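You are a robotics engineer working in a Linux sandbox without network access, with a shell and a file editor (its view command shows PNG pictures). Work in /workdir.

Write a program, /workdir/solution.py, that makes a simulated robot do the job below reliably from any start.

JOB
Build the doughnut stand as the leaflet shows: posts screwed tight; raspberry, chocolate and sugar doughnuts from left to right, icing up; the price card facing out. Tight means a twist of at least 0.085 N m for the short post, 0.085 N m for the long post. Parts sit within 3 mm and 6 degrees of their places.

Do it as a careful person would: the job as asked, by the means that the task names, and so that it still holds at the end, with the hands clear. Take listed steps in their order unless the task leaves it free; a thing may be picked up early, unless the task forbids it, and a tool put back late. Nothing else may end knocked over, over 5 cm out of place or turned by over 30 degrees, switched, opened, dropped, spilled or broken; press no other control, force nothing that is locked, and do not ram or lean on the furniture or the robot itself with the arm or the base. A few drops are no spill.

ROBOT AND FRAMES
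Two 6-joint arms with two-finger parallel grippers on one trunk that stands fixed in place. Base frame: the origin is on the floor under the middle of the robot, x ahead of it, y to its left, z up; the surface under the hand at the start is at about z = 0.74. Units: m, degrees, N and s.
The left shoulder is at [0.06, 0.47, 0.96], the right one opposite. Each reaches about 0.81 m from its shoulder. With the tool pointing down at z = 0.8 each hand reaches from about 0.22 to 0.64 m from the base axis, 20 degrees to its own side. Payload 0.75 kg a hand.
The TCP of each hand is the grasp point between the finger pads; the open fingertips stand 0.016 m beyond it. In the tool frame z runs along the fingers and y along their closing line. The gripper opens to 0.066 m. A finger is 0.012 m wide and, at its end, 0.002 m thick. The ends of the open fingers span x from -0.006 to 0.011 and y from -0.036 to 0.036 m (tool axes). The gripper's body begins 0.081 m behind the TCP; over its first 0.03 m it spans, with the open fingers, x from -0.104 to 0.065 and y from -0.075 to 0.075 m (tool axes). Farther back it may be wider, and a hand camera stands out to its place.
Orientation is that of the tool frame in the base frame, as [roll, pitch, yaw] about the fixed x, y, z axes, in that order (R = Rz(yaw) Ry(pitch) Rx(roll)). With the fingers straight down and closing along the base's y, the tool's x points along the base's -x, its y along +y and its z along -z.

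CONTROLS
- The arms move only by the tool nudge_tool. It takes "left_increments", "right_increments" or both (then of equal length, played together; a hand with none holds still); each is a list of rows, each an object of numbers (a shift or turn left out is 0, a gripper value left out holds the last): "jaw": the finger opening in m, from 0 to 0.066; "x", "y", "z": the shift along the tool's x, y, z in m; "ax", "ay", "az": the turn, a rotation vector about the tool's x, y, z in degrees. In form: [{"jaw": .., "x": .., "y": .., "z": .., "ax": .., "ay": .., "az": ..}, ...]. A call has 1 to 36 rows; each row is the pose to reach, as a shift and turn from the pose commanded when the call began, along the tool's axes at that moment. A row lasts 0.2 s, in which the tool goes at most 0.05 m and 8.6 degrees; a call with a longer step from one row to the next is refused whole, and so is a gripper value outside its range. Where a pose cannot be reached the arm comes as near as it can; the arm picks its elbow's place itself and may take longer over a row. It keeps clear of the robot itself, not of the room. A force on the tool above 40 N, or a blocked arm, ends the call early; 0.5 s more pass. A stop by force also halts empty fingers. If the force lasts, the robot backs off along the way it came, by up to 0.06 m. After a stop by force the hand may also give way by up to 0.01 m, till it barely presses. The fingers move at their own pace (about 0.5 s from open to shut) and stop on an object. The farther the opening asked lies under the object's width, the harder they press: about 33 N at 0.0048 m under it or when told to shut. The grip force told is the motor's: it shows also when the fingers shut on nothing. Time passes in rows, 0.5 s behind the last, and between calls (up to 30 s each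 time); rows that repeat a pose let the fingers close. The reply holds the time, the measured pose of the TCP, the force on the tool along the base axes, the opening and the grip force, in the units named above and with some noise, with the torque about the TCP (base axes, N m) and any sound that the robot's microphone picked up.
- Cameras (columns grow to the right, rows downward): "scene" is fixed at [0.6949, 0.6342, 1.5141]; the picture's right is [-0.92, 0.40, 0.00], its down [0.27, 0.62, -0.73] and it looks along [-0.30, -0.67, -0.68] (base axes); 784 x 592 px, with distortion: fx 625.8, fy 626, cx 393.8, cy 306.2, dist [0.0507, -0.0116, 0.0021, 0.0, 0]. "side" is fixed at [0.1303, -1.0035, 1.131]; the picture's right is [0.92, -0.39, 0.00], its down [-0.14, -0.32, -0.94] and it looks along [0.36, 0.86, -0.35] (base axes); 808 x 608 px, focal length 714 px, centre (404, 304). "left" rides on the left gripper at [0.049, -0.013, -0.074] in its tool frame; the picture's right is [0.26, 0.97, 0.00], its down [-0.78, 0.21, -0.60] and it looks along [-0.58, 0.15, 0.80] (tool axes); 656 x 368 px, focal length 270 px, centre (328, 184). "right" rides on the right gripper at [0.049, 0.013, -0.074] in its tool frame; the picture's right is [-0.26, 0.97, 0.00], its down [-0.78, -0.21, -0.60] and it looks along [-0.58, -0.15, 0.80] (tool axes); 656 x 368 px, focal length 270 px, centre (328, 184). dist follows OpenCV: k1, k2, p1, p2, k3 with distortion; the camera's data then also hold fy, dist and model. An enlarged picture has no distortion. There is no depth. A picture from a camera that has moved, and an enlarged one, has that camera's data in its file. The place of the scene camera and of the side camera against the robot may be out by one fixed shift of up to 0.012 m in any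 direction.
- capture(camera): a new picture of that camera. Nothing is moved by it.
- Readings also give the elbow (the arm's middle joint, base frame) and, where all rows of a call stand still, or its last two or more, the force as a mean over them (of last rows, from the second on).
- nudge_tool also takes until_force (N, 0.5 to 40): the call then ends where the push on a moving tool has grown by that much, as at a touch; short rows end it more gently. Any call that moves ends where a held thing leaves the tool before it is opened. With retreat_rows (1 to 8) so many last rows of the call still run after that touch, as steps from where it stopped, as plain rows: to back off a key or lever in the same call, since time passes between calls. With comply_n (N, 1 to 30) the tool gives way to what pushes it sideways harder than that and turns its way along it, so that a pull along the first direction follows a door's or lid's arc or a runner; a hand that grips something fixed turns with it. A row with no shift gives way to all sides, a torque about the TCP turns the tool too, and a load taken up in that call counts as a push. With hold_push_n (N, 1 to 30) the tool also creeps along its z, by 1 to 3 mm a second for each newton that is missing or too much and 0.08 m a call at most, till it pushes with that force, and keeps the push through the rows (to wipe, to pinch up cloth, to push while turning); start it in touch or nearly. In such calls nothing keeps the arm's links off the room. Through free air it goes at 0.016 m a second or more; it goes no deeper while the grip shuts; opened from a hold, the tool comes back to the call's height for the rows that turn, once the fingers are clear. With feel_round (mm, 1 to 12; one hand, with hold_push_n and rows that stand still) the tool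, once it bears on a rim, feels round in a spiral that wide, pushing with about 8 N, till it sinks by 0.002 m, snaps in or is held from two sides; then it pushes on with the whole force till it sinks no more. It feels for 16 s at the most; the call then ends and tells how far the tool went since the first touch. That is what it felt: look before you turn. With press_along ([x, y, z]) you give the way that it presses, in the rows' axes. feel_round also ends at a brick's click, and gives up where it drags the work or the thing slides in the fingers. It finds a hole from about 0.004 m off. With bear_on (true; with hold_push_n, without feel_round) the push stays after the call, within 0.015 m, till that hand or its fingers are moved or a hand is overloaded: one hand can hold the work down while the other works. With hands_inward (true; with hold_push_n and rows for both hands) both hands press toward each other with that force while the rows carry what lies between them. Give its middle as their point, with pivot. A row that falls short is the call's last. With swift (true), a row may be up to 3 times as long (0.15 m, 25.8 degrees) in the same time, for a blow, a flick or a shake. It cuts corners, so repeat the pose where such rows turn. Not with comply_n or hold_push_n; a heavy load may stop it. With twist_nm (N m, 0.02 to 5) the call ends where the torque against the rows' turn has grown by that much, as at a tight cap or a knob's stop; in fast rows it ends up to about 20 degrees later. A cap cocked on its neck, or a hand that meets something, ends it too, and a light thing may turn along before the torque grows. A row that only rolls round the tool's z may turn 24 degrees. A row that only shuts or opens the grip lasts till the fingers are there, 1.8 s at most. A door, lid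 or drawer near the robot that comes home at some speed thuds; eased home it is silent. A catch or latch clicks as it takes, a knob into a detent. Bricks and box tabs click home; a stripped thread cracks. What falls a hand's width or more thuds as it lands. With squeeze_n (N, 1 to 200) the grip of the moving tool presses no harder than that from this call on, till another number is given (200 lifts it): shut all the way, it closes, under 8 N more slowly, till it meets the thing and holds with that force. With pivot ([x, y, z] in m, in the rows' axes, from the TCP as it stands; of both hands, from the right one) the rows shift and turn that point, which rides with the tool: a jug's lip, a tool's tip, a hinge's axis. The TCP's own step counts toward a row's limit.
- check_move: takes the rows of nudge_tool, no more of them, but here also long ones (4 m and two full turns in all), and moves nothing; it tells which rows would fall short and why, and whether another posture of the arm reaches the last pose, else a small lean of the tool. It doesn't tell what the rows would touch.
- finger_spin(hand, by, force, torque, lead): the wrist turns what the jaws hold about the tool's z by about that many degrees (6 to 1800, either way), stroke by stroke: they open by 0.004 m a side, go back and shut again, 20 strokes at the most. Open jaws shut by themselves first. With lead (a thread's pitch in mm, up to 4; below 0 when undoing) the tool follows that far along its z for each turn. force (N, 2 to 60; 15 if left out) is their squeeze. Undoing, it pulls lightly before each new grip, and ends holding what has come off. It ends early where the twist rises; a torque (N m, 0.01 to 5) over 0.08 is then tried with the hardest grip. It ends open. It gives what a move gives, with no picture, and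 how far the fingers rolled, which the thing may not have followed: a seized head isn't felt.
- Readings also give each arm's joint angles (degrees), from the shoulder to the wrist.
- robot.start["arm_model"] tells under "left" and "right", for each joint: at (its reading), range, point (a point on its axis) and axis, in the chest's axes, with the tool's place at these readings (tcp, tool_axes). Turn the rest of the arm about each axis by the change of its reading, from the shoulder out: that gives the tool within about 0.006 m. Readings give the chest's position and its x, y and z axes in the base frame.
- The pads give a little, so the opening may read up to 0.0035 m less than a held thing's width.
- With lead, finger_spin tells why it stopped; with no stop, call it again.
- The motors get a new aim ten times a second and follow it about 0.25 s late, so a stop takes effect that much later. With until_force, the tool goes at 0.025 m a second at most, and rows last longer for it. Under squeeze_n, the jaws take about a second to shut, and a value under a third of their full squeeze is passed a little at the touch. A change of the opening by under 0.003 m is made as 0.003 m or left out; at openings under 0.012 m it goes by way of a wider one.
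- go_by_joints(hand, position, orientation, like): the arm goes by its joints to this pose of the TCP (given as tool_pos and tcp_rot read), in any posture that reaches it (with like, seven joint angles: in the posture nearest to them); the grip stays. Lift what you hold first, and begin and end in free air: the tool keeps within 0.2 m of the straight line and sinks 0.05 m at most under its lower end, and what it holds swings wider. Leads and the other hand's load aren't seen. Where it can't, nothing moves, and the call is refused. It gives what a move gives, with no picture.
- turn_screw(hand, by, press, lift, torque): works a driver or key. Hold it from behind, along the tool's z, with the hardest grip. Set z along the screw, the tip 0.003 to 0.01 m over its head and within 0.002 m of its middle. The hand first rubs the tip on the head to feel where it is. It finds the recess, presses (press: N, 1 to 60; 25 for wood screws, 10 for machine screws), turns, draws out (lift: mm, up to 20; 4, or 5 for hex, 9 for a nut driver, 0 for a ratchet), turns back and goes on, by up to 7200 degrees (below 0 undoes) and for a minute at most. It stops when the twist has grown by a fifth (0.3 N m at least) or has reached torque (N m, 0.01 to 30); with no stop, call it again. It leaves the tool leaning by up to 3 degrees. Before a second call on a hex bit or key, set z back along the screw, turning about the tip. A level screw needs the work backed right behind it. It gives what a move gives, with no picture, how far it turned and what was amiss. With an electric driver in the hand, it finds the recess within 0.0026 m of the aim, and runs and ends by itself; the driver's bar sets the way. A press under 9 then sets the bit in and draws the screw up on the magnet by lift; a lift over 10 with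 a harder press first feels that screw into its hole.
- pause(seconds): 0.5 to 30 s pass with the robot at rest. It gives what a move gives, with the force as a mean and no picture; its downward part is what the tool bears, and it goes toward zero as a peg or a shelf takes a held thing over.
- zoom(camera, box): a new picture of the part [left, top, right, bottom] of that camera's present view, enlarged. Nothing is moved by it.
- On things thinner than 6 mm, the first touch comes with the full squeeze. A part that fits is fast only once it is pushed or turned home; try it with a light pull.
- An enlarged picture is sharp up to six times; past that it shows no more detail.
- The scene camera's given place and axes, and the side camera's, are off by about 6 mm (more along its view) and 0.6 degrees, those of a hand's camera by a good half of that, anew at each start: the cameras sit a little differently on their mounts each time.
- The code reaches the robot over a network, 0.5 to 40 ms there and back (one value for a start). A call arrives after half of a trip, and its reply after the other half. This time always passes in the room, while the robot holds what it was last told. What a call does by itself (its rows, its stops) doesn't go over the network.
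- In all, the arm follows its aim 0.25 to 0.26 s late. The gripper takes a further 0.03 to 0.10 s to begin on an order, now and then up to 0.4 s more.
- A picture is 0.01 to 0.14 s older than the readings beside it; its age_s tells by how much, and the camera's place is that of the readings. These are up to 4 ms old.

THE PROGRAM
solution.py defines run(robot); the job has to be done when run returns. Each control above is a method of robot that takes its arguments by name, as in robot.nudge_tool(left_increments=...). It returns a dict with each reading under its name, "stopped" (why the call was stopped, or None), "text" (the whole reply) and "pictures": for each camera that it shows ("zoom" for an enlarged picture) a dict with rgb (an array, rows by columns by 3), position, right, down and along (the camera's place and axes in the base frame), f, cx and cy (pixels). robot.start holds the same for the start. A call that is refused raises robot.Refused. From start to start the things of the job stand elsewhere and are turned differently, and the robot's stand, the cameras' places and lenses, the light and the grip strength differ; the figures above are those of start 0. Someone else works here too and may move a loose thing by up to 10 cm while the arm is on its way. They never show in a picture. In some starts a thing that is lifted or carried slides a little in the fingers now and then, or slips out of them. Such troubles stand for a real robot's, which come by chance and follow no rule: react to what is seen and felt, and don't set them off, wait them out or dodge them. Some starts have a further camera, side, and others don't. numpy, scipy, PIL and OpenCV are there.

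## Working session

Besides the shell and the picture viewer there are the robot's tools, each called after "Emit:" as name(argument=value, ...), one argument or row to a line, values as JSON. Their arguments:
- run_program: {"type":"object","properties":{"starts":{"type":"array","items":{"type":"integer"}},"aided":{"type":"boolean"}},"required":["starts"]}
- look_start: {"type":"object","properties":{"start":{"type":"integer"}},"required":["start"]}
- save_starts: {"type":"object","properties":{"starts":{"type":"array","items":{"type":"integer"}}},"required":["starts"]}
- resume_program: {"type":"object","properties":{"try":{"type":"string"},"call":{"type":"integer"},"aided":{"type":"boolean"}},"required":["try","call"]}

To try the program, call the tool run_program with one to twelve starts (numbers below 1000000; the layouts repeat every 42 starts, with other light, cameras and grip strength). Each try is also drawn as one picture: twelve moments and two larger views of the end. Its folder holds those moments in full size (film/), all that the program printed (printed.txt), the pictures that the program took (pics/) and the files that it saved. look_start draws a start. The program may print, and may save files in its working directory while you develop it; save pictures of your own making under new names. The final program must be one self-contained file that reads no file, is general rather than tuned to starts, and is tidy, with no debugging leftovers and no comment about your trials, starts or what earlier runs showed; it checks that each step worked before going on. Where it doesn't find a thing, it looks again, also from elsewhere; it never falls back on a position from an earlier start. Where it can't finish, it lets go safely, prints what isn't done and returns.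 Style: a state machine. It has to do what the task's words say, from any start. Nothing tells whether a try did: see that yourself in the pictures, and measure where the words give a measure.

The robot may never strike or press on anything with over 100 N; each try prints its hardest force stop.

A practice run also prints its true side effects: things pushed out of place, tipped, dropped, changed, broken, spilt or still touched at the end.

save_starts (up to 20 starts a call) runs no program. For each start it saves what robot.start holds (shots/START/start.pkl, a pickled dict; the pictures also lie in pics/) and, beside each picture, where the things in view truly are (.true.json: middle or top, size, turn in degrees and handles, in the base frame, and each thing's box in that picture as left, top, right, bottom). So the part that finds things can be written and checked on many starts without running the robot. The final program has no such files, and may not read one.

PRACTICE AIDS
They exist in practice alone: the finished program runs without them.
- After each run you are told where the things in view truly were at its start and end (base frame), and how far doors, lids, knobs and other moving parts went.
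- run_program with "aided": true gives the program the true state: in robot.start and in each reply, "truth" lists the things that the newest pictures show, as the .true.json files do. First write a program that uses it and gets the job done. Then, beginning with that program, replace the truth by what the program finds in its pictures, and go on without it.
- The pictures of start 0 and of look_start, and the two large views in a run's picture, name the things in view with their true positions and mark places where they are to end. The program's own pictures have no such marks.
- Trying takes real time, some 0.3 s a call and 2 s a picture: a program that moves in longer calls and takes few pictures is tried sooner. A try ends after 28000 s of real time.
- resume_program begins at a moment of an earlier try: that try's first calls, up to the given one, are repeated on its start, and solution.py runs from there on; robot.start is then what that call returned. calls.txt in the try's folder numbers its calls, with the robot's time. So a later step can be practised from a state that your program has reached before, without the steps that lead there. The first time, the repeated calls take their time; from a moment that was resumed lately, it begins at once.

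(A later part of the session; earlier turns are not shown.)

```bash
cd /workdir && cat src/70_skills.py src/80_machine.py
```

```text
# ---------------------------------------------------------------- looking, taking and putting
HOVER = 0.035
PECKS = 0.001 * np.array([(0, 0), (0, 0), (0, 1.2), (0, -1.2), (1.2, 0), (-1.2, 0), (0, 2.4), (0, -2.4), (2.4, 0), (-2.4, 0)])
THREAD_START = DISC_HEIGHT + 0.004      # a post's foot over the marble when its thread begins to bite
TIGHT = 0.088                           # N m


class Fitter:
    """The two arms at the bench, and the moves that the job is made of."""

    def __init__(self, robot):
        self.arms = [Arm(robot, "left"), Arm(robot, "right")]
        self.bench = Bench(self.arms)
        self.stand = self.bench.stand
        self.arm = self.arms[0]     # the arm at work; the other one is parked
        self.thing = None           # the part in its hand
        self.held = None            # that part's pose in the tool frame

    # ---- getting about
    def nearest_arm(self, place):
        return min(self.arms, key=lambda arm: flat_distance(arm.shoulder, place))

    def park(self, arm):
        place = np.r_[arm.shoulder[:2] + (0.20, -0.10 * arm.side), 1.05]
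        goal = arm.joints_for(pose(place, tool_rotation(-20 * arm.side)))
        if np.abs(goal - arm.q).max() > 6:
            travel(arm, goal, self.bench.obstacles() + [BLANKET], 0.22)

    def use(self, arm):
        for other in self.arms:
            if other is not arm:
                self.park(other)
        self.arm = arm

    def go(self, tool):
        travel(self.arm, self.arm.joints_for(tool), self.bench.obstacles())

    def look_at(self, target, distance, cover=(), **how):
        """A list with the view of the target from this far off, or an empty one if the arm cannot get there."""
        obstacles = self.bench.obstacles() + list(cover)
        goal = viewpoint(self.arm, np.asarray(target), distance, obstacles, **how)
        if goal is None:
            return []
        travel(self.arm, goal, obstacles)
        return [self.arm.look()]

    # ---- finding things
    def survey(self, shift):
        """Looks the whole table over with both hands, calibrating them the first time."""
        views = []
        for arm in self.arms:
            self.use(arm)
            for x, y in SURVEY_SPOTS:
                views += self.look_at((x + shift[0], -arm.side * y + shift[1], TABLE), 0.38, [BLANKET])
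            if arm not in self.stand.tips:
                views += self.calibrate(views)
        atlas = Atlas(views)
        if self.bench.holder is not None:
            self.find_base(self.stand.pose, atlas)
        self.bench.read(atlas)

    def calibrate(self, views):
        first = self.stand.pose is None
        guess, score = spot_slab(Atlas(views)) if first else (self.stand.pose, 1.0)
        if score < 0.3:
            raise Setback("the base is not in sight")
        obstacles, views = self.bench.obstacles(), []
        for q in calibration_poses(self.arm, guess, obstacles, 8):
            travel(self.arm, q, obstacles)
            views.append(self.arm.look())
        self.stand.calibrate_on(views, guess, moved=first)
        return views

    def find_base(self, guess, atlas=None):
        """Measures the base's pose anew, from several sides if need be."""
        if atlas is not None:
            spotted, score = spot_slab(atlas)
            guess = spotted if score > 0.3 else guess
        for distance, turn in ((0.28, 0), (0.34, 70), (0.34, -70), (0.40, 0)):
            for view in self.look_at(guess[:3, 3], distance, [BLANKET], turn=turn):
                found = self.stand.locate(view, guess)
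                if found is not None:
                    self.stand.pose = levelled(found, MARBLE)
                    return
        raise Setback("the base is not in sight")

    def measure(self, thing, views, rough):
        """Fits a part to the views; gives how far from its last known place it lies."""
        if thing.is_round:
            spread, keep = (0.01, 0.01, 0.0015, 1.0, 1.0, 0.01), None
        elif thing.kind == "card":
            spread, keep = (0.01, 0.01, 0.001, 3.0, 0.5, 6.0), lambda points: points[:, 2] > 0.014
        else:
            spread, keep = (0.006, 0.006, 0.0015, 2.0, 2.0, 0.01), lambda points: points[:, 2] > 0.03
        found, support = thing.fit(views, thing.pose, spread, (0.012, 0.005, 0.002, 0.0015)[0 if rough else 1:], keep=keep)
        if support < 0.45:
            raise Setback(f"a {thing.kind} is not where it was")
        moved, thing.pose = flat_distance(found[:3, 3], thing.place), found
        return moved

    def measure_held(self, view):
        """Looks how the part lies in the fingers."""
        if self.thing.kind == "card":
            spread = (0.002, 0.0002, 0.001, 0.3, 2.0, 0.3)
        else:
            spread = (0.003, 0.003, 0.002) + ((2.0, 2.0) if self.thing.is_round else (3.0, 3.0)) + (0.01,)
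        found, support = self.thing.fit([view], self.held, spread, (0.005, 0.002, 0.001), frame=lambda _: self.arm.mount())
        if support > 0.5:
            self.hold(self.thing, found)

    # ---- taking and letting go
    def hold(self, thing, held):
        self.thing, self.held = thing, held
        self.arm.load = None if thing is None else apply(held, thing.hull_points())

    def is_gripping(self, thing):
        return thing.grip_range[0] < self.arm.opening < thing.grip_range[1]

    def pick(self, arm, thing, rotation):
        """Takes a part and lifts it; False if it lay elsewhere than thought, so that the grip needs a new plan."""
        self.use(arm)
        arm.jaw, views, known = thing.open_jaw, [], thing.pose
        if not thing.is_round:
            facing = heading(thing.pose[:3, 1]) if thing.kind == "card" else arm.bearing(thing.place)
            for aside in (0, 50) if thing.kind == "card" else (50,):
                views += self.look_at(apply(thing.pose, 0.7 * thing.height * UP), 0.17, least_tilt=10,
                                      turn=wrap(arm.bearing(thing.place) - facing + aside))
        self.go(thing.grip_pose(rotation) @ pose((0.0, 0.0, -APPROACH)))
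        views.append(arm.look())
        if self.measure(thing, views, rough=True) > 0.008:
            return False
        if thing.kind == "card":
            rotation = rot_z(heading(thing.pose[:3, 0]) - heading(known[:3, 0])) @ rotation
        arm.line(thing.grip_pose(rotation) @ pose((0.0, 0.0, -0.028)))
        self.measure(thing, views[:-1] + [arm.look()], rough=False)
        grip = thing.grip_pose(rotation)
        arm.line(grip @ pose((0.0, 0.0, -0.008)), 0.03)
        arm.line(grip, 0.01)
        arm.settle(grip, level=0.001, tries=3)
        arm.grip(0.0, thing.squeeze, rows=9 if thing.kind in FLAVOURS else 5)
        if not self.is_gripping(thing):
            raise Setback(f"the fingers missed the {thing.kind}")
        held = inverse(arm.tool) @ thing.pose
        held[1, 3] = 0.0
        self.hold(thing, held)
        self.bench.take(thing)
        arm.line(shifted(arm.tool, (0.025 if thing.is_round else 0.038) * UP), 0.03)
        self.check_hold()
        if thing.is_round:
            self.measure_held(arm.look())
        return True

    def check_hold(self):
        if not self.is_gripping(self.thing):
            raise Setback(f"the {self.thing.kind} slipped out of the fingers")

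    def let_go(self):
        """Opens the fingers and draws the hand back."""
        self.arm.grip(self.thing.release_jaw, self.thing.squeeze, rows=4)
        self.hold(None, None)
        self.arm.line(self.arm.tool @ pose((0.0, 0.0, -0.04)))

    def lower(self, entry, depth, point=None, step=0.0015):
        """Lowers the hand from above the entry pose till it is depth under it or held up; gives how far under it got."""
        arm, point = self.arm, self.held[:3, 3] if point is None else point
        arm.line(shifted(entry, 0.008 * UP), 0.03)
        arm.line(shifted(entry, 0.002 * UP), 0.01)
        arm.settle(shifted(entry, 0.002 * UP), point, level=0.0005)
        return self.press(entry, 0.0005, depth, point, step)

    def press(self, entry, start, depth, point, step):
        for aim in np.r_[np.arange(start, depth, step), depth]:
            self.arm.line(shifted(entry, -aim * UP), 0.012, learn=False)
            sunk = apply(entry, point)[2] - apply(self.arm.tool, point)[2]
            if aim - sunk > 0.0033:
                break
        self.check_hold()
        return sunk

    def play(self, tool, point):
        """How far a point of the held part follows when the hand is moved to and fro along its closing line."""
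        places = []
        for side in (1, -1, 0):
            self.arm.line(tool @ pose((0.0, 0.003 * side, 0.0)), 0.012, learn=False)
            places.append(apply(self.arm.tool, point))
        return abs((places[0] - places[1]) @ tool[:3, 1])

    # ---- moving things on the table
    def set_down(self, spot):
        cost, tool = plan_put(self.arm, self.bench, self.thing, self.held, spot, HOVER, on_stand=False)
        if tool is None:
            raise Setback(f"there is no room to set the {self.thing.kind} down")
        self.go(shifted(tool, HOVER * UP))
        self.check_hold()
        self.arm.line(shifted(tool, 0.008 * UP), 0.03)
        self.press(tool, -0.003, 0.0, self.held[:3, 3], 0.003)
        self.thing.pose = levelled(self.arm.tool @ self.held, spot[2, 3])
        self.bench.things.append(self.thing)
        self.let_go()

    def ferry(self, thing, arm, rotation, spot):
        """Moves a disc or a doughnut to a spot, having seen that the spot is bare."""
        self.use(arm)
        around = apply(spot, lathe([(radius, 0.005) for radius in (0.01, 0.02, 0.03)], 12))
        for view in self.look_at(spot[:3, 3], 0.25):
            if flat_distance(spot[:3, 3], thing.place) > 0.08 and view.sample(view.ground, view.project(around[None])).mean() < 0.6:
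                raise Setback("a spot that seemed free is taken")
        if self.pick(arm, thing, rotation):
            thing.moves += 1
            self.set_down(spot)

    def drag(self, arm, grip, shift):
        """Pulls the base along the table by one of its studs."""
        self.use(arm)
        arm.jaw, before = 0.03, self.stand.pose
        self.go(shifted(grip, 0.05 * UP))
        grip = self.stand.track(arm.look()) @ inverse(before) @ grip
        arm.line(shifted(grip, 0.008 * UP), 0.03)
        arm.line(grip, 0.01)
        arm.settle(grip, tries=3)
        arm.grip(0.0, rows=5)
        lead, steps = 0.005 * shift / np.linalg.norm(shift), int(np.ceil(np.linalg.norm(shift) / DRAG_STEP))
        for part in np.r_[np.arange(1, steps + 1) / steps, 1.0]:
            if arm.opening < 0.001:
                break
            goal = shifted(grip, part * shift)
            arm.line(shifted(goal, lead), 0.03, learn=False)
            lead = np.clip(lead + 0.6 * (goal[:3, 3] - arm.tool[:3, 3]), -0.018, 0.018)
        arm.grip(0.0, rows=2)
        made = arm.tool[:3, 3] - grip[:3, 3]
        arm.grip(0.03)
        arm.line(shifted(arm.tool, 0.04 * UP))
        stud = min(STUDS, key=lambda stud: flat_distance(apply(before, stud), grip[:3, 3]))
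        centres, turns = dragged(planar(before[:3, 3]), planar(before[:3, 0]), planar(stud), planar(made) / DRAG_STEP / 20)
        self.stand.pose = pose((centres[-1].real, centres[-1].imag, MARBLE), rot_z(np.angle(turns[-1], deg=True)))
        self.find_base(self.stand.pose)

    # ---- fitting the parts
    def hover_over(self, local, hover):
        """Brings the held part over its place on the stand and looks; gives the part's pose there, as now seen."""
        cost, tool = plan_put(self.arm, self.bench, self.thing, self.held, self.stand.pose @ pose(local), hover)
        if tool is None:
            raise Setback(f"there is no room to fit the {self.thing.kind}")
        seat = inverse(self.stand.pose) @ tool @ self.held
        self.go(shifted(tool, (hover + local[2] - seat[2, 3]) * UP))
        self.check_hold()
        view = self.arm.look()
        seat = self.stand.track(view) @ seat
        self.measure_held(view)
        return seat

    def fit_disc(self, stud):
        for peck in PECKS:
            seat = self.hover_over(STUDS[stud], STUD_HEIGHT + 0.02)
            entry = shifted(seat, np.r_[peck, STUD_HEIGHT]) @ inverse(self.held)
            if self.lower(entry, 0.0065) > 0.004 and self.press(entry, 0.009, STUD_HEIGHT, self.held[:3, 3], 0.003) > 0.013:
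                self.bench.built[stud].append("disc")
                self.let_go()
                return
            self.arm.line(shifted(entry, 0.01 * UP), 0.02, learn=False)
        raise Setback("the disc does not go on to its stud")

    def stand_post(self, stud):
        """Sets a post on its stud, where the thread begins."""
        for peck in PECKS:
            seat = self.hover_over(STUDS[stud] + THREAD_START * UP, 0.024)
            entry = shifted(seat, np.r_[peck, STUD_HEIGHT - THREAD_START]) @ inverse(self.held)
            sunk = self.lower(entry, 0.008)
            if sunk > 0.0015 and self.play(shifted(entry, (0.001 - sunk) * UP), self.held[:3, 3]) < 0.0035:
                self.arm.line(shifted(entry, -(sunk + 0.001) * UP), 0.012, learn=False)
                self.bench.built[stud].append(self.thing.kind)
                self.let_go()
                return
            self.arm.line(shifted(entry, 0.01 * UP), 0.02, learn=False)
        raise Setback("the post does not go on to its stud")

    def take_post(self, place):
        """Opens the fingers, turns the wrist all the way back, and grips the post afresh."""
        arm = self.arm
        arm.grip(0.03, rows=2)
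        arm.roll(-150 - arm.side * arm.q[5])
        grip = pose(place, tool_rotation(heading(-arm.tool[:3, 0])))
        arm.settle(grip, level=0.001, height=0.0015, tries=3)
        arm.grip(0.0, 30, rows=5)
        if not 0.011 < arm.opening < 0.016:
            raise Setback("the fingers missed the post on its stud")
        return grip

    def tighten(self, stud):
        """Screws a post down, and tests that it then holds the twist that is asked for."""
        post = Thing(POSTS[stud], self.stand.pose @ pose(STUDS[stud] + THREAD_START * UP))
        self.use(self.nearest_arm(post.place))
        arm = self.arm
        arm.jaw = post.open_jaw
        obstacles = self.bench.obstacles()
        grips = [post.grip_pose(tool_rotation(arm.bearing(post.place) + turn)) for turn in range(-140, 141, 20)]
        above = cheapest((awkwardness(arm, [tool], arm.jaw, obstacles) + 6 * unseen_marble(arm, tool, self.stand), tool)
                         for tool in (shifted(grip, 0.03 * UP) for grip in grips))[1]
        if above is None:
            raise Setback("no hand can stand upright over the post")
        self.go(above)
        view = arm.look()
        post.pose = self.stand.track(view) @ pose(STUDS[stud] + THREAD_START * UP)
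        place = post.grip_pose(above[:3, :3])[:3, 3] - 0.005 * UP
        self.measure(post, [view], rough=True)
        arm.line(pose(place, above[:3, :3]), 0.03)
        for stroke in range(10):
            grip = self.take_post(place - 0.0008 * min(stroke, 5) * UP)
            arm.line(shifted(grip, -0.0015 * UP), 0.012, learn=False)
            if arm.roll(300, twist_nm=0.1):
                continue
            self.take_post(grip[:3, 3])
            arm.roll(40, pace=5)
            self.take_post(grip[:3, 3])
            self.bench.tight[stud] = not arm.roll(24, pace=1.5, twist_nm=TIGHT)
            if self.bench.tight[stud]:
                break
        arm.grip(post.open_jaw)
        arm.line(pose(place + 0.035 * UP, arm.tool[:3, :3]))
        if not self.bench.tight[stud]:
            raise Setback("the post does not come tight")

    def ring_seat(self, stud):
        """Where on the stand the next doughnut is to lie, and how far over that it clears the post."""
        height = self.bench.stack_top(stud) - MARBLE
        return STUDS[stud] + height * UP, DISC_HEIGHT + POST_LENGTHS[POSTS[stud]] - height

    def thread_ring(self, stud):
        local, over = self.ring_seat(stud)
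        seat = self.hover_over(local, over + 0.015)
        tool = pose(seat[:3, 3] - self.arm.tool[:3, :3] @ self.held[:3, 3], self.arm.tool[:3, :3])
        entry = shifted(tool, (MARBLE + local[2] + over + 0.004 - seat[2, 3]) * UP)
        self.arm.line(entry, 0.02)
        self.arm.settle(entry, self.held[:3, 3], level=0.001, height=0.002, tries=3)
        self.arm.line(shifted(tool, 0.006 * UP), 0.035)
        self.arm.line(shifted(tool, 0.0015 * UP), 0.012, learn=False)
        self.check_hold()
        self.bench.built[stud].append(self.thing.kind)
        self.let_go()
        self.arm.look()

    def insert_card(self):
        """Puts one corner into the slot first, slides it to the slot's end, and then lets the card down level."""
        arm, mouth = self.arm, BRASS[2] - SLOT_FLOOR
        for aside in 0.001 * np.array([0, 0, 0.8, -0.8, 1.6, -1.6, 0.4, -0.4, 2.4, -2.4]):
            seat = self.hover_over(SLOT + SLOT_FLOOR * UP, 0.028)
            end = np.sign((seat[:3, 3] - arm.shoulder) @ seat[:3, 0]) * -1
            corner = np.array([end * CARD[0] / 2, 0.0, 0.0])

            def tool(inward, height, slant):
                card = seat @ pose(corner + (-end * inward, aside, height), rot_y(end * slant)) @ pose(-corner)
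                return card @ inverse(self.held)

            point, entry = apply(self.held, corner), tool(0.0025, mouth, 7.0)
            sunk = self.lower(entry, 0.005, point)
            if sunk > 0.0025:
                arm.line(tool(-0.0012, 0.002, 7.0), 0.01, learn=False)
                for slant in (4.0, 2.0, 0.0):
                    arm.line(tool(-0.0012, 0.002, slant), 0.01, learn=False)
                sunk = self.press(tool(0.0, mouth, 0.0), mouth - 0.001, mouth + 0.001, self.held[:3, 3], 0.002)
                if sunk > mouth - 0.002 and self.play(tool(0.0, mouth - sunk + 0.001, 0.0), self.held[:3, 3]) < 0.004:
                    arm.line(tool(0.0, mouth - sunk - 0.0005, 0.0), 0.01, learn=False)
                    self.bench.card_in_slot = True
                    self.let_go()
                    return
            arm.line(shifted(arm.tool, 0.015 * UP), 0.02, learn=False)
        raise Setback("the card does not go into its slot")


# ---------------------------------------------------------------- the state machine
class State(Enum):
    SURVEY = auto()
    PLACE_BASE = auto()
    DISCS = auto()
    POSTS = auto()
    DOUGHNUTS = auto()
    CARD = auto()
    INSPECT = auto()
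    RECOVER = auto()
    DONE = auto()


MOST_STEPS, MOST_SETBACKS = 150, 4
SURVEY_SHIFTS = ((0.0, 0.0), (0.04, 0.05), (-0.04, -0.05), (0.04, -0.05), (-0.04, 0.05))


class Job:
    """Each state does one step of the leaflet and gives the state that follows."""

    def __init__(self, robot):
        self.robot, self.fitter = robot, Fitter(robot)
        self.bench, self.stand = self.fitter.bench, self.fitter.stand
        self.surveys = 0
        self.states = {State.SURVEY: self.survey, State.PLACE_BASE: self.place_base, State.DISCS: self.discs,
                       State.POSTS: self.posts, State.DOUGHNUTS: self.doughnuts, State.CARD: self.card,
                       State.INSPECT: self.inspect, State.RECOVER: self.recover}

    def work(self):
        state, setbacks = State.SURVEY, 0
        for _ in range(MOST_STEPS):
            try:
                state = self.states[state]()
            except (Setback, self.robot.Refused) as setback:
                print(f"Setback in {state.name}: {setback}")
                state, setbacks = State.RECOVER, setbacks + 1
            if state is State.DONE or setbacks > MOST_SETBACKS:
                break
        self.finish()

    def next_step(self):
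        built = self.bench.built
        if not any(built) and out_of_reach(planar(self.stand.pose[:3, 3]), planar(self.stand.pose[:3, 0]), self.bench.leaflet) > 0:
            return State.PLACE_BASE
        if not all(built):
            return State.DISCS
        if not all(self.bench.tight):
            return State.POSTS
        if any(self.bench.rings_wanted(stud) for stud in range(3)):
            return State.DOUGHNUTS
        return State.INSPECT if self.bench.card_in_slot else State.CARD

    def fetch(self, kind, local, hover):
        """Works towards having a part in the hand that can fit it; tells whether that is now so."""
        fitter, bench = self.fitter, self.bench
        if fitter.thing is not None:
            return True
        things, target = bench.loose(kind), self.stand.pose @ pose(local)
        if not things:
            raise Setback(f"no {kind} is in sight")
        cost, choice = cheapest((cost, (arm, thing, rotation)) for arm in fitter.arms for thing in things
                                for cost, rotation in [plan_fitting(arm, bench, thing, target, hover)])
        receiver = fitter.nearest_arm(target[:3, 3])
        if things[0].is_round and cost > best_fitting(receiver, bench, things[0], target, hover) + 4.0:
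            ferry = cheapest((cost, (thing, *plan)) for thing in things if choice is None or thing.moves < 1
                             for cost, plan in [plan_ferry(fitter.arms, bench, thing, receiver)] if plan)[1]
            if ferry is not None and (choice is None or choice[1].moves < 1):
                fitter.ferry(*ferry)
                return False
        if choice is None:
            raise Setback(f"no {kind} can be brought to the stand")
        return fitter.pick(*choice)

    def survey(self):
        self.surveys += 1
        self.fitter.survey(SURVEY_SHIFTS[(self.surveys - 1) % len(SURVEY_SHIFTS)])
        return self.next_step()

    def place_base(self):
        arm, grip, shift, in_the_way, lane = plan_drag(self.fitter.arms, self.bench)
        if not in_the_way:
            self.fitter.drag(arm, grip, shift)
            return self.next_step()
        thing = in_the_way[0]
        plan = plan_ferry(self.fitter.arms, self.bench, thing, self.fitter.nearest_arm(lane[-1]), lane)[1]
        if plan is None:
            raise Setback(f"a {thing.kind} cannot be taken out of the base's way")
        self.fitter.ferry(thing, *plan)
        return self.next_step()

    def discs(self):
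        stud = self.bench.built.index([])
        if self.fetch("disc", STUDS[stud], STUD_HEIGHT + 0.02):
            self.fitter.fit_disc(stud)
        return self.next_step()

    def posts(self):
        stud = next(stud for stud in (1, 0, 2) if not self.bench.tight[stud])
        if len(self.bench.built[stud]) > 1:
            self.fitter.tighten(stud)
        elif self.fetch(POSTS[stud], STUDS[stud] + THREAD_START * UP, 0.024):
            self.fitter.stand_post(stud)
        return self.next_step()

    def doughnuts(self):
        stud = next(stud for stud in range(3) if self.bench.rings_wanted(stud))
        local, over = self.fitter.ring_seat(stud)
        if self.fetch(FLAVOURS[stud], local, over + 0.015):
            self.fitter.thread_ring(stud)
        return self.next_step()

    def card(self):
        if self.fetch("card", SLOT + SLOT_FLOOR * UP, 0.028):
            self.fitter.insert_card()
        return self.next_step()

    def inspect(self):
        fitter = self.fitter
        fitter.use(fitter.arms[0])
        for turn in (0, 60, -60):
            fitter.look_at(self.stand.place((0.0, 0.0, 0.04)), 0.28, turn=turn, least_tilt=20)
        return State.DONE

    def recover(self):
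        fitter, arm = self.fitter, self.fitter.arm
        arm.take_reading(self.robot.pause(seconds=1.0))
        if fitter.thing is not None and fitter.is_gripping(fitter.thing):
            arm.line(shifted(arm.tool, 0.03 * UP), 0.03, learn=False)
            fitter.find_base(self.stand.pose)
            return self.next_step()
        fitter.hold(None, None)
        arm.grip(max(arm.jaw, arm.opening + 0.012 if arm.opening < 0.05 else WIDE_OPEN))
        arm.line(arm.tool @ pose((0.0, 0.0, -0.04)), 0.03, learn=False)
        return State.SURVEY

    def finish(self):
        for arm in self.fitter.arms:
            self.fitter.park(arm)


def run(robot):
    Job(robot).work()
```

```bash
cd /workdir && cat src/35_room.py src/40_view.py src/45_atlas.py
```

```text
# ---------------------------------------------------------------- keeping clear
def prism(centre, top, half=(0.0, 0.0), radius=0.0, yaw=0.0, slope=0.0):
    """An obstacle from the table up to top: a box grown by radius, leaning along its x by slope."""
    return np.array([centre[0], centre[1], top, half[0], half[1], radius,
                     np.cos(np.radians(yaw)), np.sin(np.radians(yaw)), slope])


def clearance(points, obstacles):
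    """The least distance from points (..., n, 3) to the obstacles; below zero inside one."""
    if not len(obstacles):
        return np.full(points.shape[:-2], 1.0)
    x, y, top, half_x, half_y, radius, cos, sin, slope = np.array(obstacles, np.float32).T
    points = points.astype(np.float32)
    dx, dy, z = points[..., 0:1] - x, points[..., 1:2] - y, points[..., 2:3]
    along = np.abs(dx * cos + dy * sin - slope * (z - TABLE)) - half_x
    across = np.abs(dy * cos - dx * sin) - half_y
    beside = np.hypot(np.maximum(along, 0), np.maximum(across, 0)) + np.minimum(np.maximum(along, across), 0) - radius
    gap = np.hypot(np.maximum(beside, 0), np.maximum(z - top, 0)) + np.minimum(np.maximum(beside, z - top), 0)
    return gap.min(axis=(-1, -2))


GROUND = prism((0.5, 0.0), TRAY, (2.0, 2.0))


def moving_points(arm):
    points = hand_points(arm.opening)
    return points if arm.load is None else np.vstack([points, arm.load])


def raised(arm, tool, height):
    """Joints for this pose lifted to a height, drawn in towards the shoulder as far as that needs."""
    inward = np.r_[arm.shoulder[:2] - tool[:2, 3], 0.0] / flat_distance(arm.shoulder, tool[:3, 3])
    for pull in np.arange(0.0, 0.2, 0.01):
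        q = arm.joints_for(shifted(tool, pull * inward + max(0.0, height - tool[2, 3]) * UP))
        if q is not None:
            return q
    return None


def route_clearance(arm, corners, obstacles):
    """By how much a route keeps more than its due distance, which is less near its two ends."""
    points, route = moving_points(arm), [arm.q]
    for corner in corners:
        route += list(np.linspace(route[-1], corner, int(np.abs(corner - route[-1]).max() / 2.0) + 2)[1:])
    tools = [arm.tool_at(q) for q in route]
    gaps = np.array([clearance(apply(tool, points), obstacles) for tool in tools])
    places = np.array([tool[:3, 3] for tool in tools])
    due = np.full(len(route), 0.025)
    for end in (0, -1):
        due = np.minimum(due, gaps[end] - 0.003 + 0.2 * np.maximum(np.linalg.norm(places - places[end], axis=1) - 0.04, 0))
    return np.min(gaps - due)


def travel(arm, goal, obstacles, speed=0.2):
    """Takes the arm to these joints by the lowest route that is clear."""
    if goal is None:
        raise Setback(f"a pose is out of the {arm.hand} arm's reach")
    obstacles, routes = list(obstacles) + [GROUND], []
    for height in (0.0, 0.82, 0.86, 0.90, 0.94, 0.98, 1.04, 1.10):
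        corners = [raised(arm, arm.tool, height), raised(arm, arm.tool_at(goal), height), goal] if height else [goal]
        if any(corner is None for corner in corners):
            continue
        routes.append((route_clearance(arm, corners, obstacles), corners))
        if routes[-1][0] >= 0:
            break
    spare, corners = max(routes, key=lambda route: route[0])
    if spare < -0.015:
        raise Setback(f"the {arm.hand} arm has no clear route")
    arm.glide(corners, speed)


def tool_seeing(arm, target, distance, rotation, row=110):
    """The tool pose with this rotation from which the target shows in the given row, midway across."""
    ray = np.array([0.0, (row - 184) / 270, 1.0])
    return pose(target - rotation @ apply(arm.mount(), distance * ray / np.linalg.norm(ray)), rotation)


def viewpoint(arm, target, distance, obstacles, turn=0.0, least_tilt=-10):
    """Joints from which the hand's camera looks at the target as steeply as it can; None if it cannot."""
    for tilt in range(least_tilt, 51, 10):
        tool = tool_seeing(arm, target, distance, tool_rotation(arm.bearing(target), tilt) @ rot_z(turn))
        q = arm.joints_for(tool)
        if q is not None and q[4] > 12 and clearance(apply(tool, moving_points(arm)), obstacles) > 0.02:
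            return q
    return None


# ---------------------------------------------------------------- pictures
TABLE_TINT = np.array([-0.16, -0.08])   # log(red / green) and log(blue / green) of the table in white light


def picture_pose(picture):
    u, _, v = np.linalg.svd(np.array([picture["right"], picture["down"], picture["along"]], float).T)
    return pose(picture["position"], u @ v)


def ramp(values, zero, one):
    return np.clip((values - zero) / (one - zero), 0.0, 1.0)


class View:
    """A picture without distortion, with its camera's pose and a colour class for each pixel."""

    def __init__(self, picture, arm=None):
        self.rgb = np.asarray(picture["rgb"])
        self.focal = picture["f"]
        self.centre = np.array([picture["cx"], picture["cy"]]) - 0.5
        self.read_pose = picture_pose(picture)
        self.arm = arm
        if arm:
            self.q, self.opening = arm.q.copy(), arm.opening
        self.smooth = cv2.GaussianBlur(self.rgb.astype(np.float32), (0, 0), 0.8)
        self.open = self.beside_fingers() if arm else np.ones(self.rgb.shape[:2], np.float32)
        self.classify()

    def pose_with(self, errors):
        creep = inverse(self.arm.forward(self.q)) @ self.read_pose
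        return self.arm.tool_at(self.q, errors) @ creep @ from_twist(errors[9:])

    @property
    def pose(self):
        return self.pose_with(self.arm.errors) if self.arm else self.read_pose

    def project(self, points, camera=None):
        local = apply(inverse(self.pose if camera is None else camera), points)
        return local[..., :2] / np.maximum(local[..., 2:], 1e-3) * self.focal + self.centre

    def on_plane(self, pixels, height):
        """Where the rays through these pixels meet a level plane."""
        camera = self.pose
        flat = (np.asarray(pixels, float) - self.centre) / self.focal
        rays = np.concatenate([flat, np.ones(flat.shape[:-1] + (1,))], -1) @ camera[:3, :3].T
        return camera[:3, 3] + rays * (height - camera[2, 3]) / np.minimum(rays[..., 2:], -1e-3)

    def sample(self, image, pixels):
        pixels = np.clip(pixels, -1e4, 1e4).astype(np.float32)
        return cv2.remap(image, pixels[..., 0], pixels[..., 1], cv2.INTER_LINEAR)

    def sight_of(self, points):
        """The pixels of a grid of points, and a weight for each: near, steep and unhidden counts most."""
        camera = self.pose
        pixels, rays = self.project(points, camera), points - camera[:3, 3]
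        distance = np.linalg.norm(rays, axis=-1)
        weight = self.sample(self.open, pixels) * ramp(-rays[..., 2] / distance, 0.35, 0.9) / (distance + 0.1) ** 2
        return pixels.astype(np.float32), weight.astype(np.float32)

    def beside_fingers(self):
        mask = np.ones(self.rgb.shape[:2], np.uint8)
        for side in (-1, 1):
            for near, far in zip(FINGER, FINGER[1:]):
                corners = finger_section(near, side, self.opening) + finger_section(far, side, self.opening)
                pixels = self.project(corners, self.arm.mount())
                cv2.fillConvexPoly(mask, cv2.convexHull(np.clip(pixels, -2e4, 2e4).astype(np.int32)), 0)
        margin = int(self.focal * (0.015 if self.arm.errors.any() else 0.06))
        return cv2.erode(mask, np.ones((2 * margin + 1,) * 2, np.uint8)).astype(np.float32)

    def classify(self):
        """Rates every pixel, after taking out the colour cast that the table shows."""
        logs = np.log(self.smooth + 4.0)
        tint = np.stack([logs[..., 0] - logs[..., 1], logs[..., 2] - logs[..., 1]], -1)
        greenish = ((tint.sum(-1) < -0.13) & (np.abs(tint[..., 0] - tint[..., 1] + 0.05) < 0.33) & (tint[..., 0] < 0.04)
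                    & (self.smooth[..., 1] > 60) & (self.open > 0))
        known = self.arm.table_tint if self.arm else None
        if greenish.mean() > (0.25 if known is not None else 0.02):
            known = np.r_[np.median(tint[greenish], axis=0), np.median(self.smooth[..., 1][greenish])]
        elif known is None:
            known = np.r_[TABLE_TINT, 130.0]
        if self.arm:
            self.arm.table_tint = known
        self.red, self.blue = np.moveaxis((tint - known[:2] + TABLE_TINT).astype(np.float32), -1, 0)
        self.light = self.smooth[..., 1] / np.float32(known[2])
        green, warmth = -(self.red + self.blue) / 2, self.red - self.blue
        self.table = (ramp(green, 0.045, 0.075) * ramp(warmth, 0.14, 0.08) * ramp(warmth, -0.38, -0.30)
                      * ramp(self.light, 0.25, 0.35))
        self.tray = ramp(warmth, -0.33, -0.43) * ramp(self.light, 0.15, 0.25)
        self.ground = np.maximum(self.table, self.tray)
        self.white = ramp(np.abs(green), 0.07, 0.045) * ramp(np.abs(warmth), 0.2, 0.13) * ramp(self.light, 0.6, 0.8)
        self.warm = ramp(warmth, 0.10, 0.18) * ramp(self.red, -0.04, 0.01)
        self.brass = ramp(self.blue, -0.65, -0.85) * ramp(self.red + 0.4 * self.blue, 0.05, -0.05)
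        self.dark = ramp(self.light, 0.72, 0.55) * (1 - self.ground) * ramp(warmth, 0.25, 0.15)
        self.crimson = ramp(self.red, 0.5, 0.8) * ramp(self.blue, -0.15, 0.0) * ramp(self.red + np.log(self.light + 0.01), -0.4, -0.1)


def outline(view, camera, shape, count):
    """Points on the outline of a convex shape, their pixels and the outward normals there."""
    pixels = view.project(shape, camera)
    hull = cv2.convexHull(pixels.astype(np.float32), returnPoints=False)[:, 0]
    after = np.roll(hull, -1)
    edges = pixels[after] - pixels[hull]
    lengths = np.linalg.norm(edges, axis=1) + 1e-9
    ends = np.cumsum(lengths)
    stations = (np.arange(count) + 0.5) / count * ends[-1]
    index = np.searchsorted(ends, stations)
    part = (1 - (ends[index] - stations) / lengths[index])[:, None]
    points = shape[hull[index]] * (1 - part) + shape[after[index]] * part
    normals = edges[index][:, ::-1] * (1, -1) / lengths[index, None]
    placed = view.project(points, camera)
    outward = np.sign(np.sum(normals * (placed - pixels[hull].mean(0)), axis=1))
    return points, placed, normals * outward[:, None]


def find_edges(view, pixels, normals, reach, inside, outside):
    """Seeks along each normal the step from inside to outside; gives its pixel and whether it is there."""
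    band = int(np.clip(view.focal / 45, 6, 14))
    steps = np.arange(-reach - band - 2, reach + band + 2.1, 0.5)
    lines = pixels[:, None] + steps[None, :, None] * normals[:, None]
    within = ndimage.uniform_filter1d(view.sample(inside, lines), band, axis=1)
    without = ndimage.uniform_filter1d(view.sample(outside, lines), band, axis=1)
    shift = band // 2 + 2
    score = np.roll(within, shift, axis=1) * np.roll(without, -shift, axis=1)
    slope = np.linalg.norm(np.gradient(view.sample(view.smooth, lines), axis=1), axis=2)
    slope *= view.sample(view.open, lines) > 0.99
    rating = ramp(score, 0.3, 0.7) * slope * (np.abs(steps) <= reach) * (1 - 0.3 * np.abs(steps) / reach)
    best = np.clip(rating.argmax(1), 1, len(steps) - 2)
    each = np.arange(len(pixels))
    before, peak, after = (slope[each, best + k] for k in (-1, 0, 1))
    fine = np.clip(0.5 * (before - after) / np.minimum(before - 2 * peak + after, -1e-3), -1, 1)
    return pixels + (steps[best] + 0.5 * fine)[:, None] * normals, rating[each, best] > 1.0


def fit_shape(views, shape, guess, spread, rate, reaches, frame=None, count=120, keep=None):
    """Fits a convex shape's pose to its outlines in the views.

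    spread: how far the pose may leave the guess, along and about its own axes (m, degrees).
    rate: gives a view's ratings of the inside and the outside. reaches: search widths (m), wide to narrow.
    frame: gives a view's camera pose in the frame of the fit; the base frame if left out.
    Returns the pose and the share of the outline in view that agrees with it.
    """
    spread, state, support = np.asarray(spread, float), np.zeros(6), 0.0
    cameras = [view.pose if frame is None else frame(view) for view in views]
    ratings = [rate(view) for view in views]
    for reach in reaches:
        placed, found, in_view = guess @ from_twist(state * spread), [], 0
        for view, camera, (inside, outside) in zip(views, cameras, ratings):
            points, pixels, normals = outline(view, inverse(placed) @ camera, shape, count)
            pixel_size = np.linalg.norm(apply(placed, points.mean(0)) - camera[:3, 3]) / view.focal
            hits, good = find_edges(view, pixels, normals, np.clip(reach / pixel_size, 2, 150), inside, outside)
            wanted = view.sample(view.open, pixels[None])[0] > 0.99
            if keep is not None:
                wanted &= keep(points)
            good &= wanted
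            in_view += wanted.sum()
            found.append((view, camera, points[good], hits[good], normals[good] * pixel_size))
        if sum(len(entry[2]) for entry in found) < 10:
            return guess, 0.0
        noise = max(reach / 6, 0.0003)

        def misses(x):
            moved = guess @ from_twist(x * spread)
            return np.concatenate([np.sum((view.project(apply(moved, points), camera) - hits) * scale, axis=1)
                                   for view, camera, points, hits, scale in found])

        def residuals(x):
            scaled = misses(x) / noise
            return np.r_[np.sign(scaled) * np.sqrt(np.log1p(scaled ** 2)), x]

        state = least_squares(residuals, state, method="lm", diff_step=None, max_nfev=120).x
        support = np.sum(np.abs(misses(state)) < max(reach / 2, 0.0008)) / max(in_view, count / 3)
    return guess @ from_twist(state * spread), support


# ---------------------------------------------------------------- the table seen from above
CELL = 0.004
MAP_X, MAP_Y = np.arange(0.12, 0.96, CELL), np.arange(-0.80, 0.80, CELL)
MAP = np.stack(np.meshgrid(MAP_X, MAP_Y, indexing="ij"), -1)


class Atlas:
    """Views laid over one another on a map of the table."""

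    def __init__(self, views):
        self.views, self.layouts = views, {}

    def layout(self, height):
        """For each view the pixels of the map's cells at this height, and how well it sees them."""
        if height not in self.layouts:
            points = np.concatenate([MAP, np.full(MAP.shape[:2] + (1,), height)], -1)
            self.layouts[height] = [view.sight_of(points) for view in self.views]
        return self.layouts[height]

    def coverage(self, height):
        return sum(weight for _, weight in self.layout(height))

    def layer(self, rating, height):
        """The mean of one of the views' ratings, for things at this height."""
        total = sum(view.sample(getattr(view, rating), pixels) * weight
                    for view, (pixels, weight) in zip(self.views, self.layout(height)))
        return total / (self.coverage(height) + 1e-3)

    def nearest(self, place, count):
        """The views that see this place best."""
        weights = [view.sight_of(np.reshape(place, (1, 1, 3)))[1].sum() for view in self.views]
        return [self.views[k] for k in np.argsort(weights)[::-1][:count]]

    def seen_through(self, point):
        """How many views show the bare table or tray behind this point."""
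        return sum(view.sample(view.ground * view.open, view.project(point[None])[None])[0, 0] for view in self.views)


def kernel_grid(half):
    axis = np.arange(-round(half / CELL), round(half / CELL) + 1) * CELL
    return np.stack(np.meshgrid(axis, axis, indexing="ij"), -1)


def box_kernel(size, yaw, half=0.17, offset=(0.0, 0.0)):
    local = kernel_grid(half) @ rot_z(yaw)[:2, :2] - offset
    return np.all(np.abs(local) <= np.asarray(size)[:2] / 2, axis=-1).astype(np.float32)


def border_kernel(size, yaw, half=0.17):
    return box_kernel(size[:2] + 0.05, yaw, half) - box_kernel(size[:2] + 0.016, yaw, half)


def ring_kernel(inner, outer):
    radius = np.linalg.norm(kernel_grid(outer + CELL), axis=-1)
    return (ramp(radius, inner - CELL / 2, inner + CELL / 2) * ramp(radius, outer + CELL / 2, outer - CELL / 2)).astype(np.float32)


def correlate(layer, kernel):
    return cv2.filter2D(layer.astype(np.float32), -1, kernel / kernel.sum(), borderType=cv2.BORDER_CONSTANT)


def peak_of(score):
    index = np.unravel_index(score.argmax(), score.shape)
    return MAP[index], score[index]


def at_place(layer, places):
    cells = np.rint((np.asarray(places)[..., :2] - MAP[0, 0]) / CELL).astype(int)
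    return layer[np.clip(cells[..., 0], 0, len(MAP_X) - 1), np.clip(cells[..., 1], 0, len(MAP_Y) - 1)]


def spot_slab(atlas):
    """Rough pose of the white slab with its brass slot, and a score of the match."""
    white = np.maximum(atlas.layer("white", MARBLE), atlas.layer("brass", MARBLE))
    ground, brass = atlas.layer("ground", MARBLE), atlas.layer("brass", MARBLE + BRASS[2])
    best = (None, 0.0)
    for yaw in range(0, 180, 5):
        shape = (correlate(white - 2 * ground, box_kernel(SLAB, yaw))
                 + 0.5 * correlate(ground - white, border_kernel(SLAB, yaw)))
        for turn in (yaw, yaw - 180):
            slot = correlate(brass, box_kernel(BRASS[:2] + 0.016, turn, 0.09, SLOT[:2]))
            place, score = peak_of(shape * ramp(slot, 0.02, 0.15) + 0.3 * slot)
            if score > best[1]:
                best = (pose(np.r_[place, MARBLE], rot_z(turn)), score)
    return best


def spot_block(atlas, size, inside, allowed):
    """Pose on the table of a block of this size whose top has the given rating, and a score of the match."""
    ground, best = atlas.layer("ground", TABLE + size[2]), (None, 0.0)
    for yaw in range(-180, 0, 4):
        half = size[0] / 2 + 0.04
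        score = correlate(inside, box_kernel(size, yaw, half)) * correlate(ground, border_kernel(size, yaw, half))
        place, score = peak_of(score * allowed)
        if score > best[1]:
            best = (pose(np.r_[place, TABLE], rot_z(yaw)), score)
    return best


def spot_leaflet(atlas):
    """The middle of the leaflet's foot, with x pointing behind it."""
    paper, table = 1 - atlas.layer("ground", TABLE), atlas.layer("table", TABLE)
    size, best = np.array([0.09, LEAFLET[0] - 0.01]), (None, -1.0)
    for yaw in range(-21, 22, 3):
        behind = correlate(paper, box_kernel(size, yaw, 0.26, (size[0] / 2, 0.0)))
        ahead = correlate(table, box_kernel((0.016, size[1]), yaw, 0.26, (-0.008, 0.0)))
        beside = sum(correlate(table, box_kernel((0.02, 0.02), yaw, 0.26, (0.01, side * (size[1] / 2 + 0.012))))
                     for side in (-1, 1))
        place, score = peak_of(behind ** 2 * (ahead + 0.2 * beside) * (np.abs(MAP[..., 1]) < 0.4) * (MAP[..., 0] < 0.84))
        if score > best[1]:
            best = (pose(np.r_[place, TABLE], rot_z(yaw)), score)
    return best[0]


def largest_patch(layer):
    """The places of the largest connected part of a layer."""
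    labels, count = ndimage.label(layer > 0.5)
    return MAP[labels == 1 + np.argmax(np.bincount(labels.ravel())[1:])] if count else MAP[:0, 0]


def spot_tray(atlas):
    places = largest_patch(atlas.layer("tray", TRAY))
    if len(places) < 200:
        raise Setback("the tray is not in sight")
    centre, size, yaw = cv2.minAreaRect(places.astype(np.float32))
    return prism(centre, (TABLE + TRAY) / 2, np.array(size) / 2 + CELL / 2, yaw=yaw)


def table_margins(atlas):
    """For each cell of the map, how far it lies inside the table's edges."""
    places = largest_patch(ndimage.grey_closing(atlas.layer("ground", TABLE), 3))
    cells = np.rint((places - MAP[0, 0]) / CELL).astype(np.int32)[:, ::-1]
    top = cv2.fillConvexPoly(np.zeros(MAP.shape[:2], np.uint8), cv2.convexHull(cells), 1)
    return CELL * (ndimage.distance_transform_edt(top) - ndimage.distance_transform_edt(1 - top))


def spot_round_things(atlas, allowed, floor=TRAY - 0.002, backdrop="ground"):
    """Discs and doughnuts on a floor of the given rating, as (kind, place, score)."""
    middle, low = floor + 0.015, floor + 0.006
    body, beside = ring_kernel(0.013, 0.025), ring_kernel(0.033, 0.041)
    bare = atlas.layer(backdrop, middle)
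    light, crimson, warm = (correlate(atlas.layer(rating, middle + 0.004), body)
                            for rating in ("light", "crimson", "warm"))
    rings = correlate(1 - bare, body) ** 2 * (0.3 + 0.7 * correlate(bare, beside)) * ramp(warm + crimson, 0.3, 0.5)
    discs = (correlate(atlas.layer("dark", low), ring_kernel(0.005, 0.025))
             * (0.3 + 0.7 * correlate(atlas.layer(backdrop, low), beside)))
    score, found = np.maximum(rings, discs) * allowed * (atlas.coverage(middle) > 0.5), []
    while score.max() > 0.5:
        place, peak = peak_of(score)
        kind = "disc" if at_place(discs - rings, place) > 0 else flavour_of(at_place(light, place), at_place(crimson, place))
        found.append((kind, place, peak))
        score[flat_distance(MAP, place) < 0.045] = 0.0
    return found


def flavour_of(light, crimson):
    return "raspberry" if crimson > 0.08 else "sugar" if light > 0.95 else "chocolate"
```

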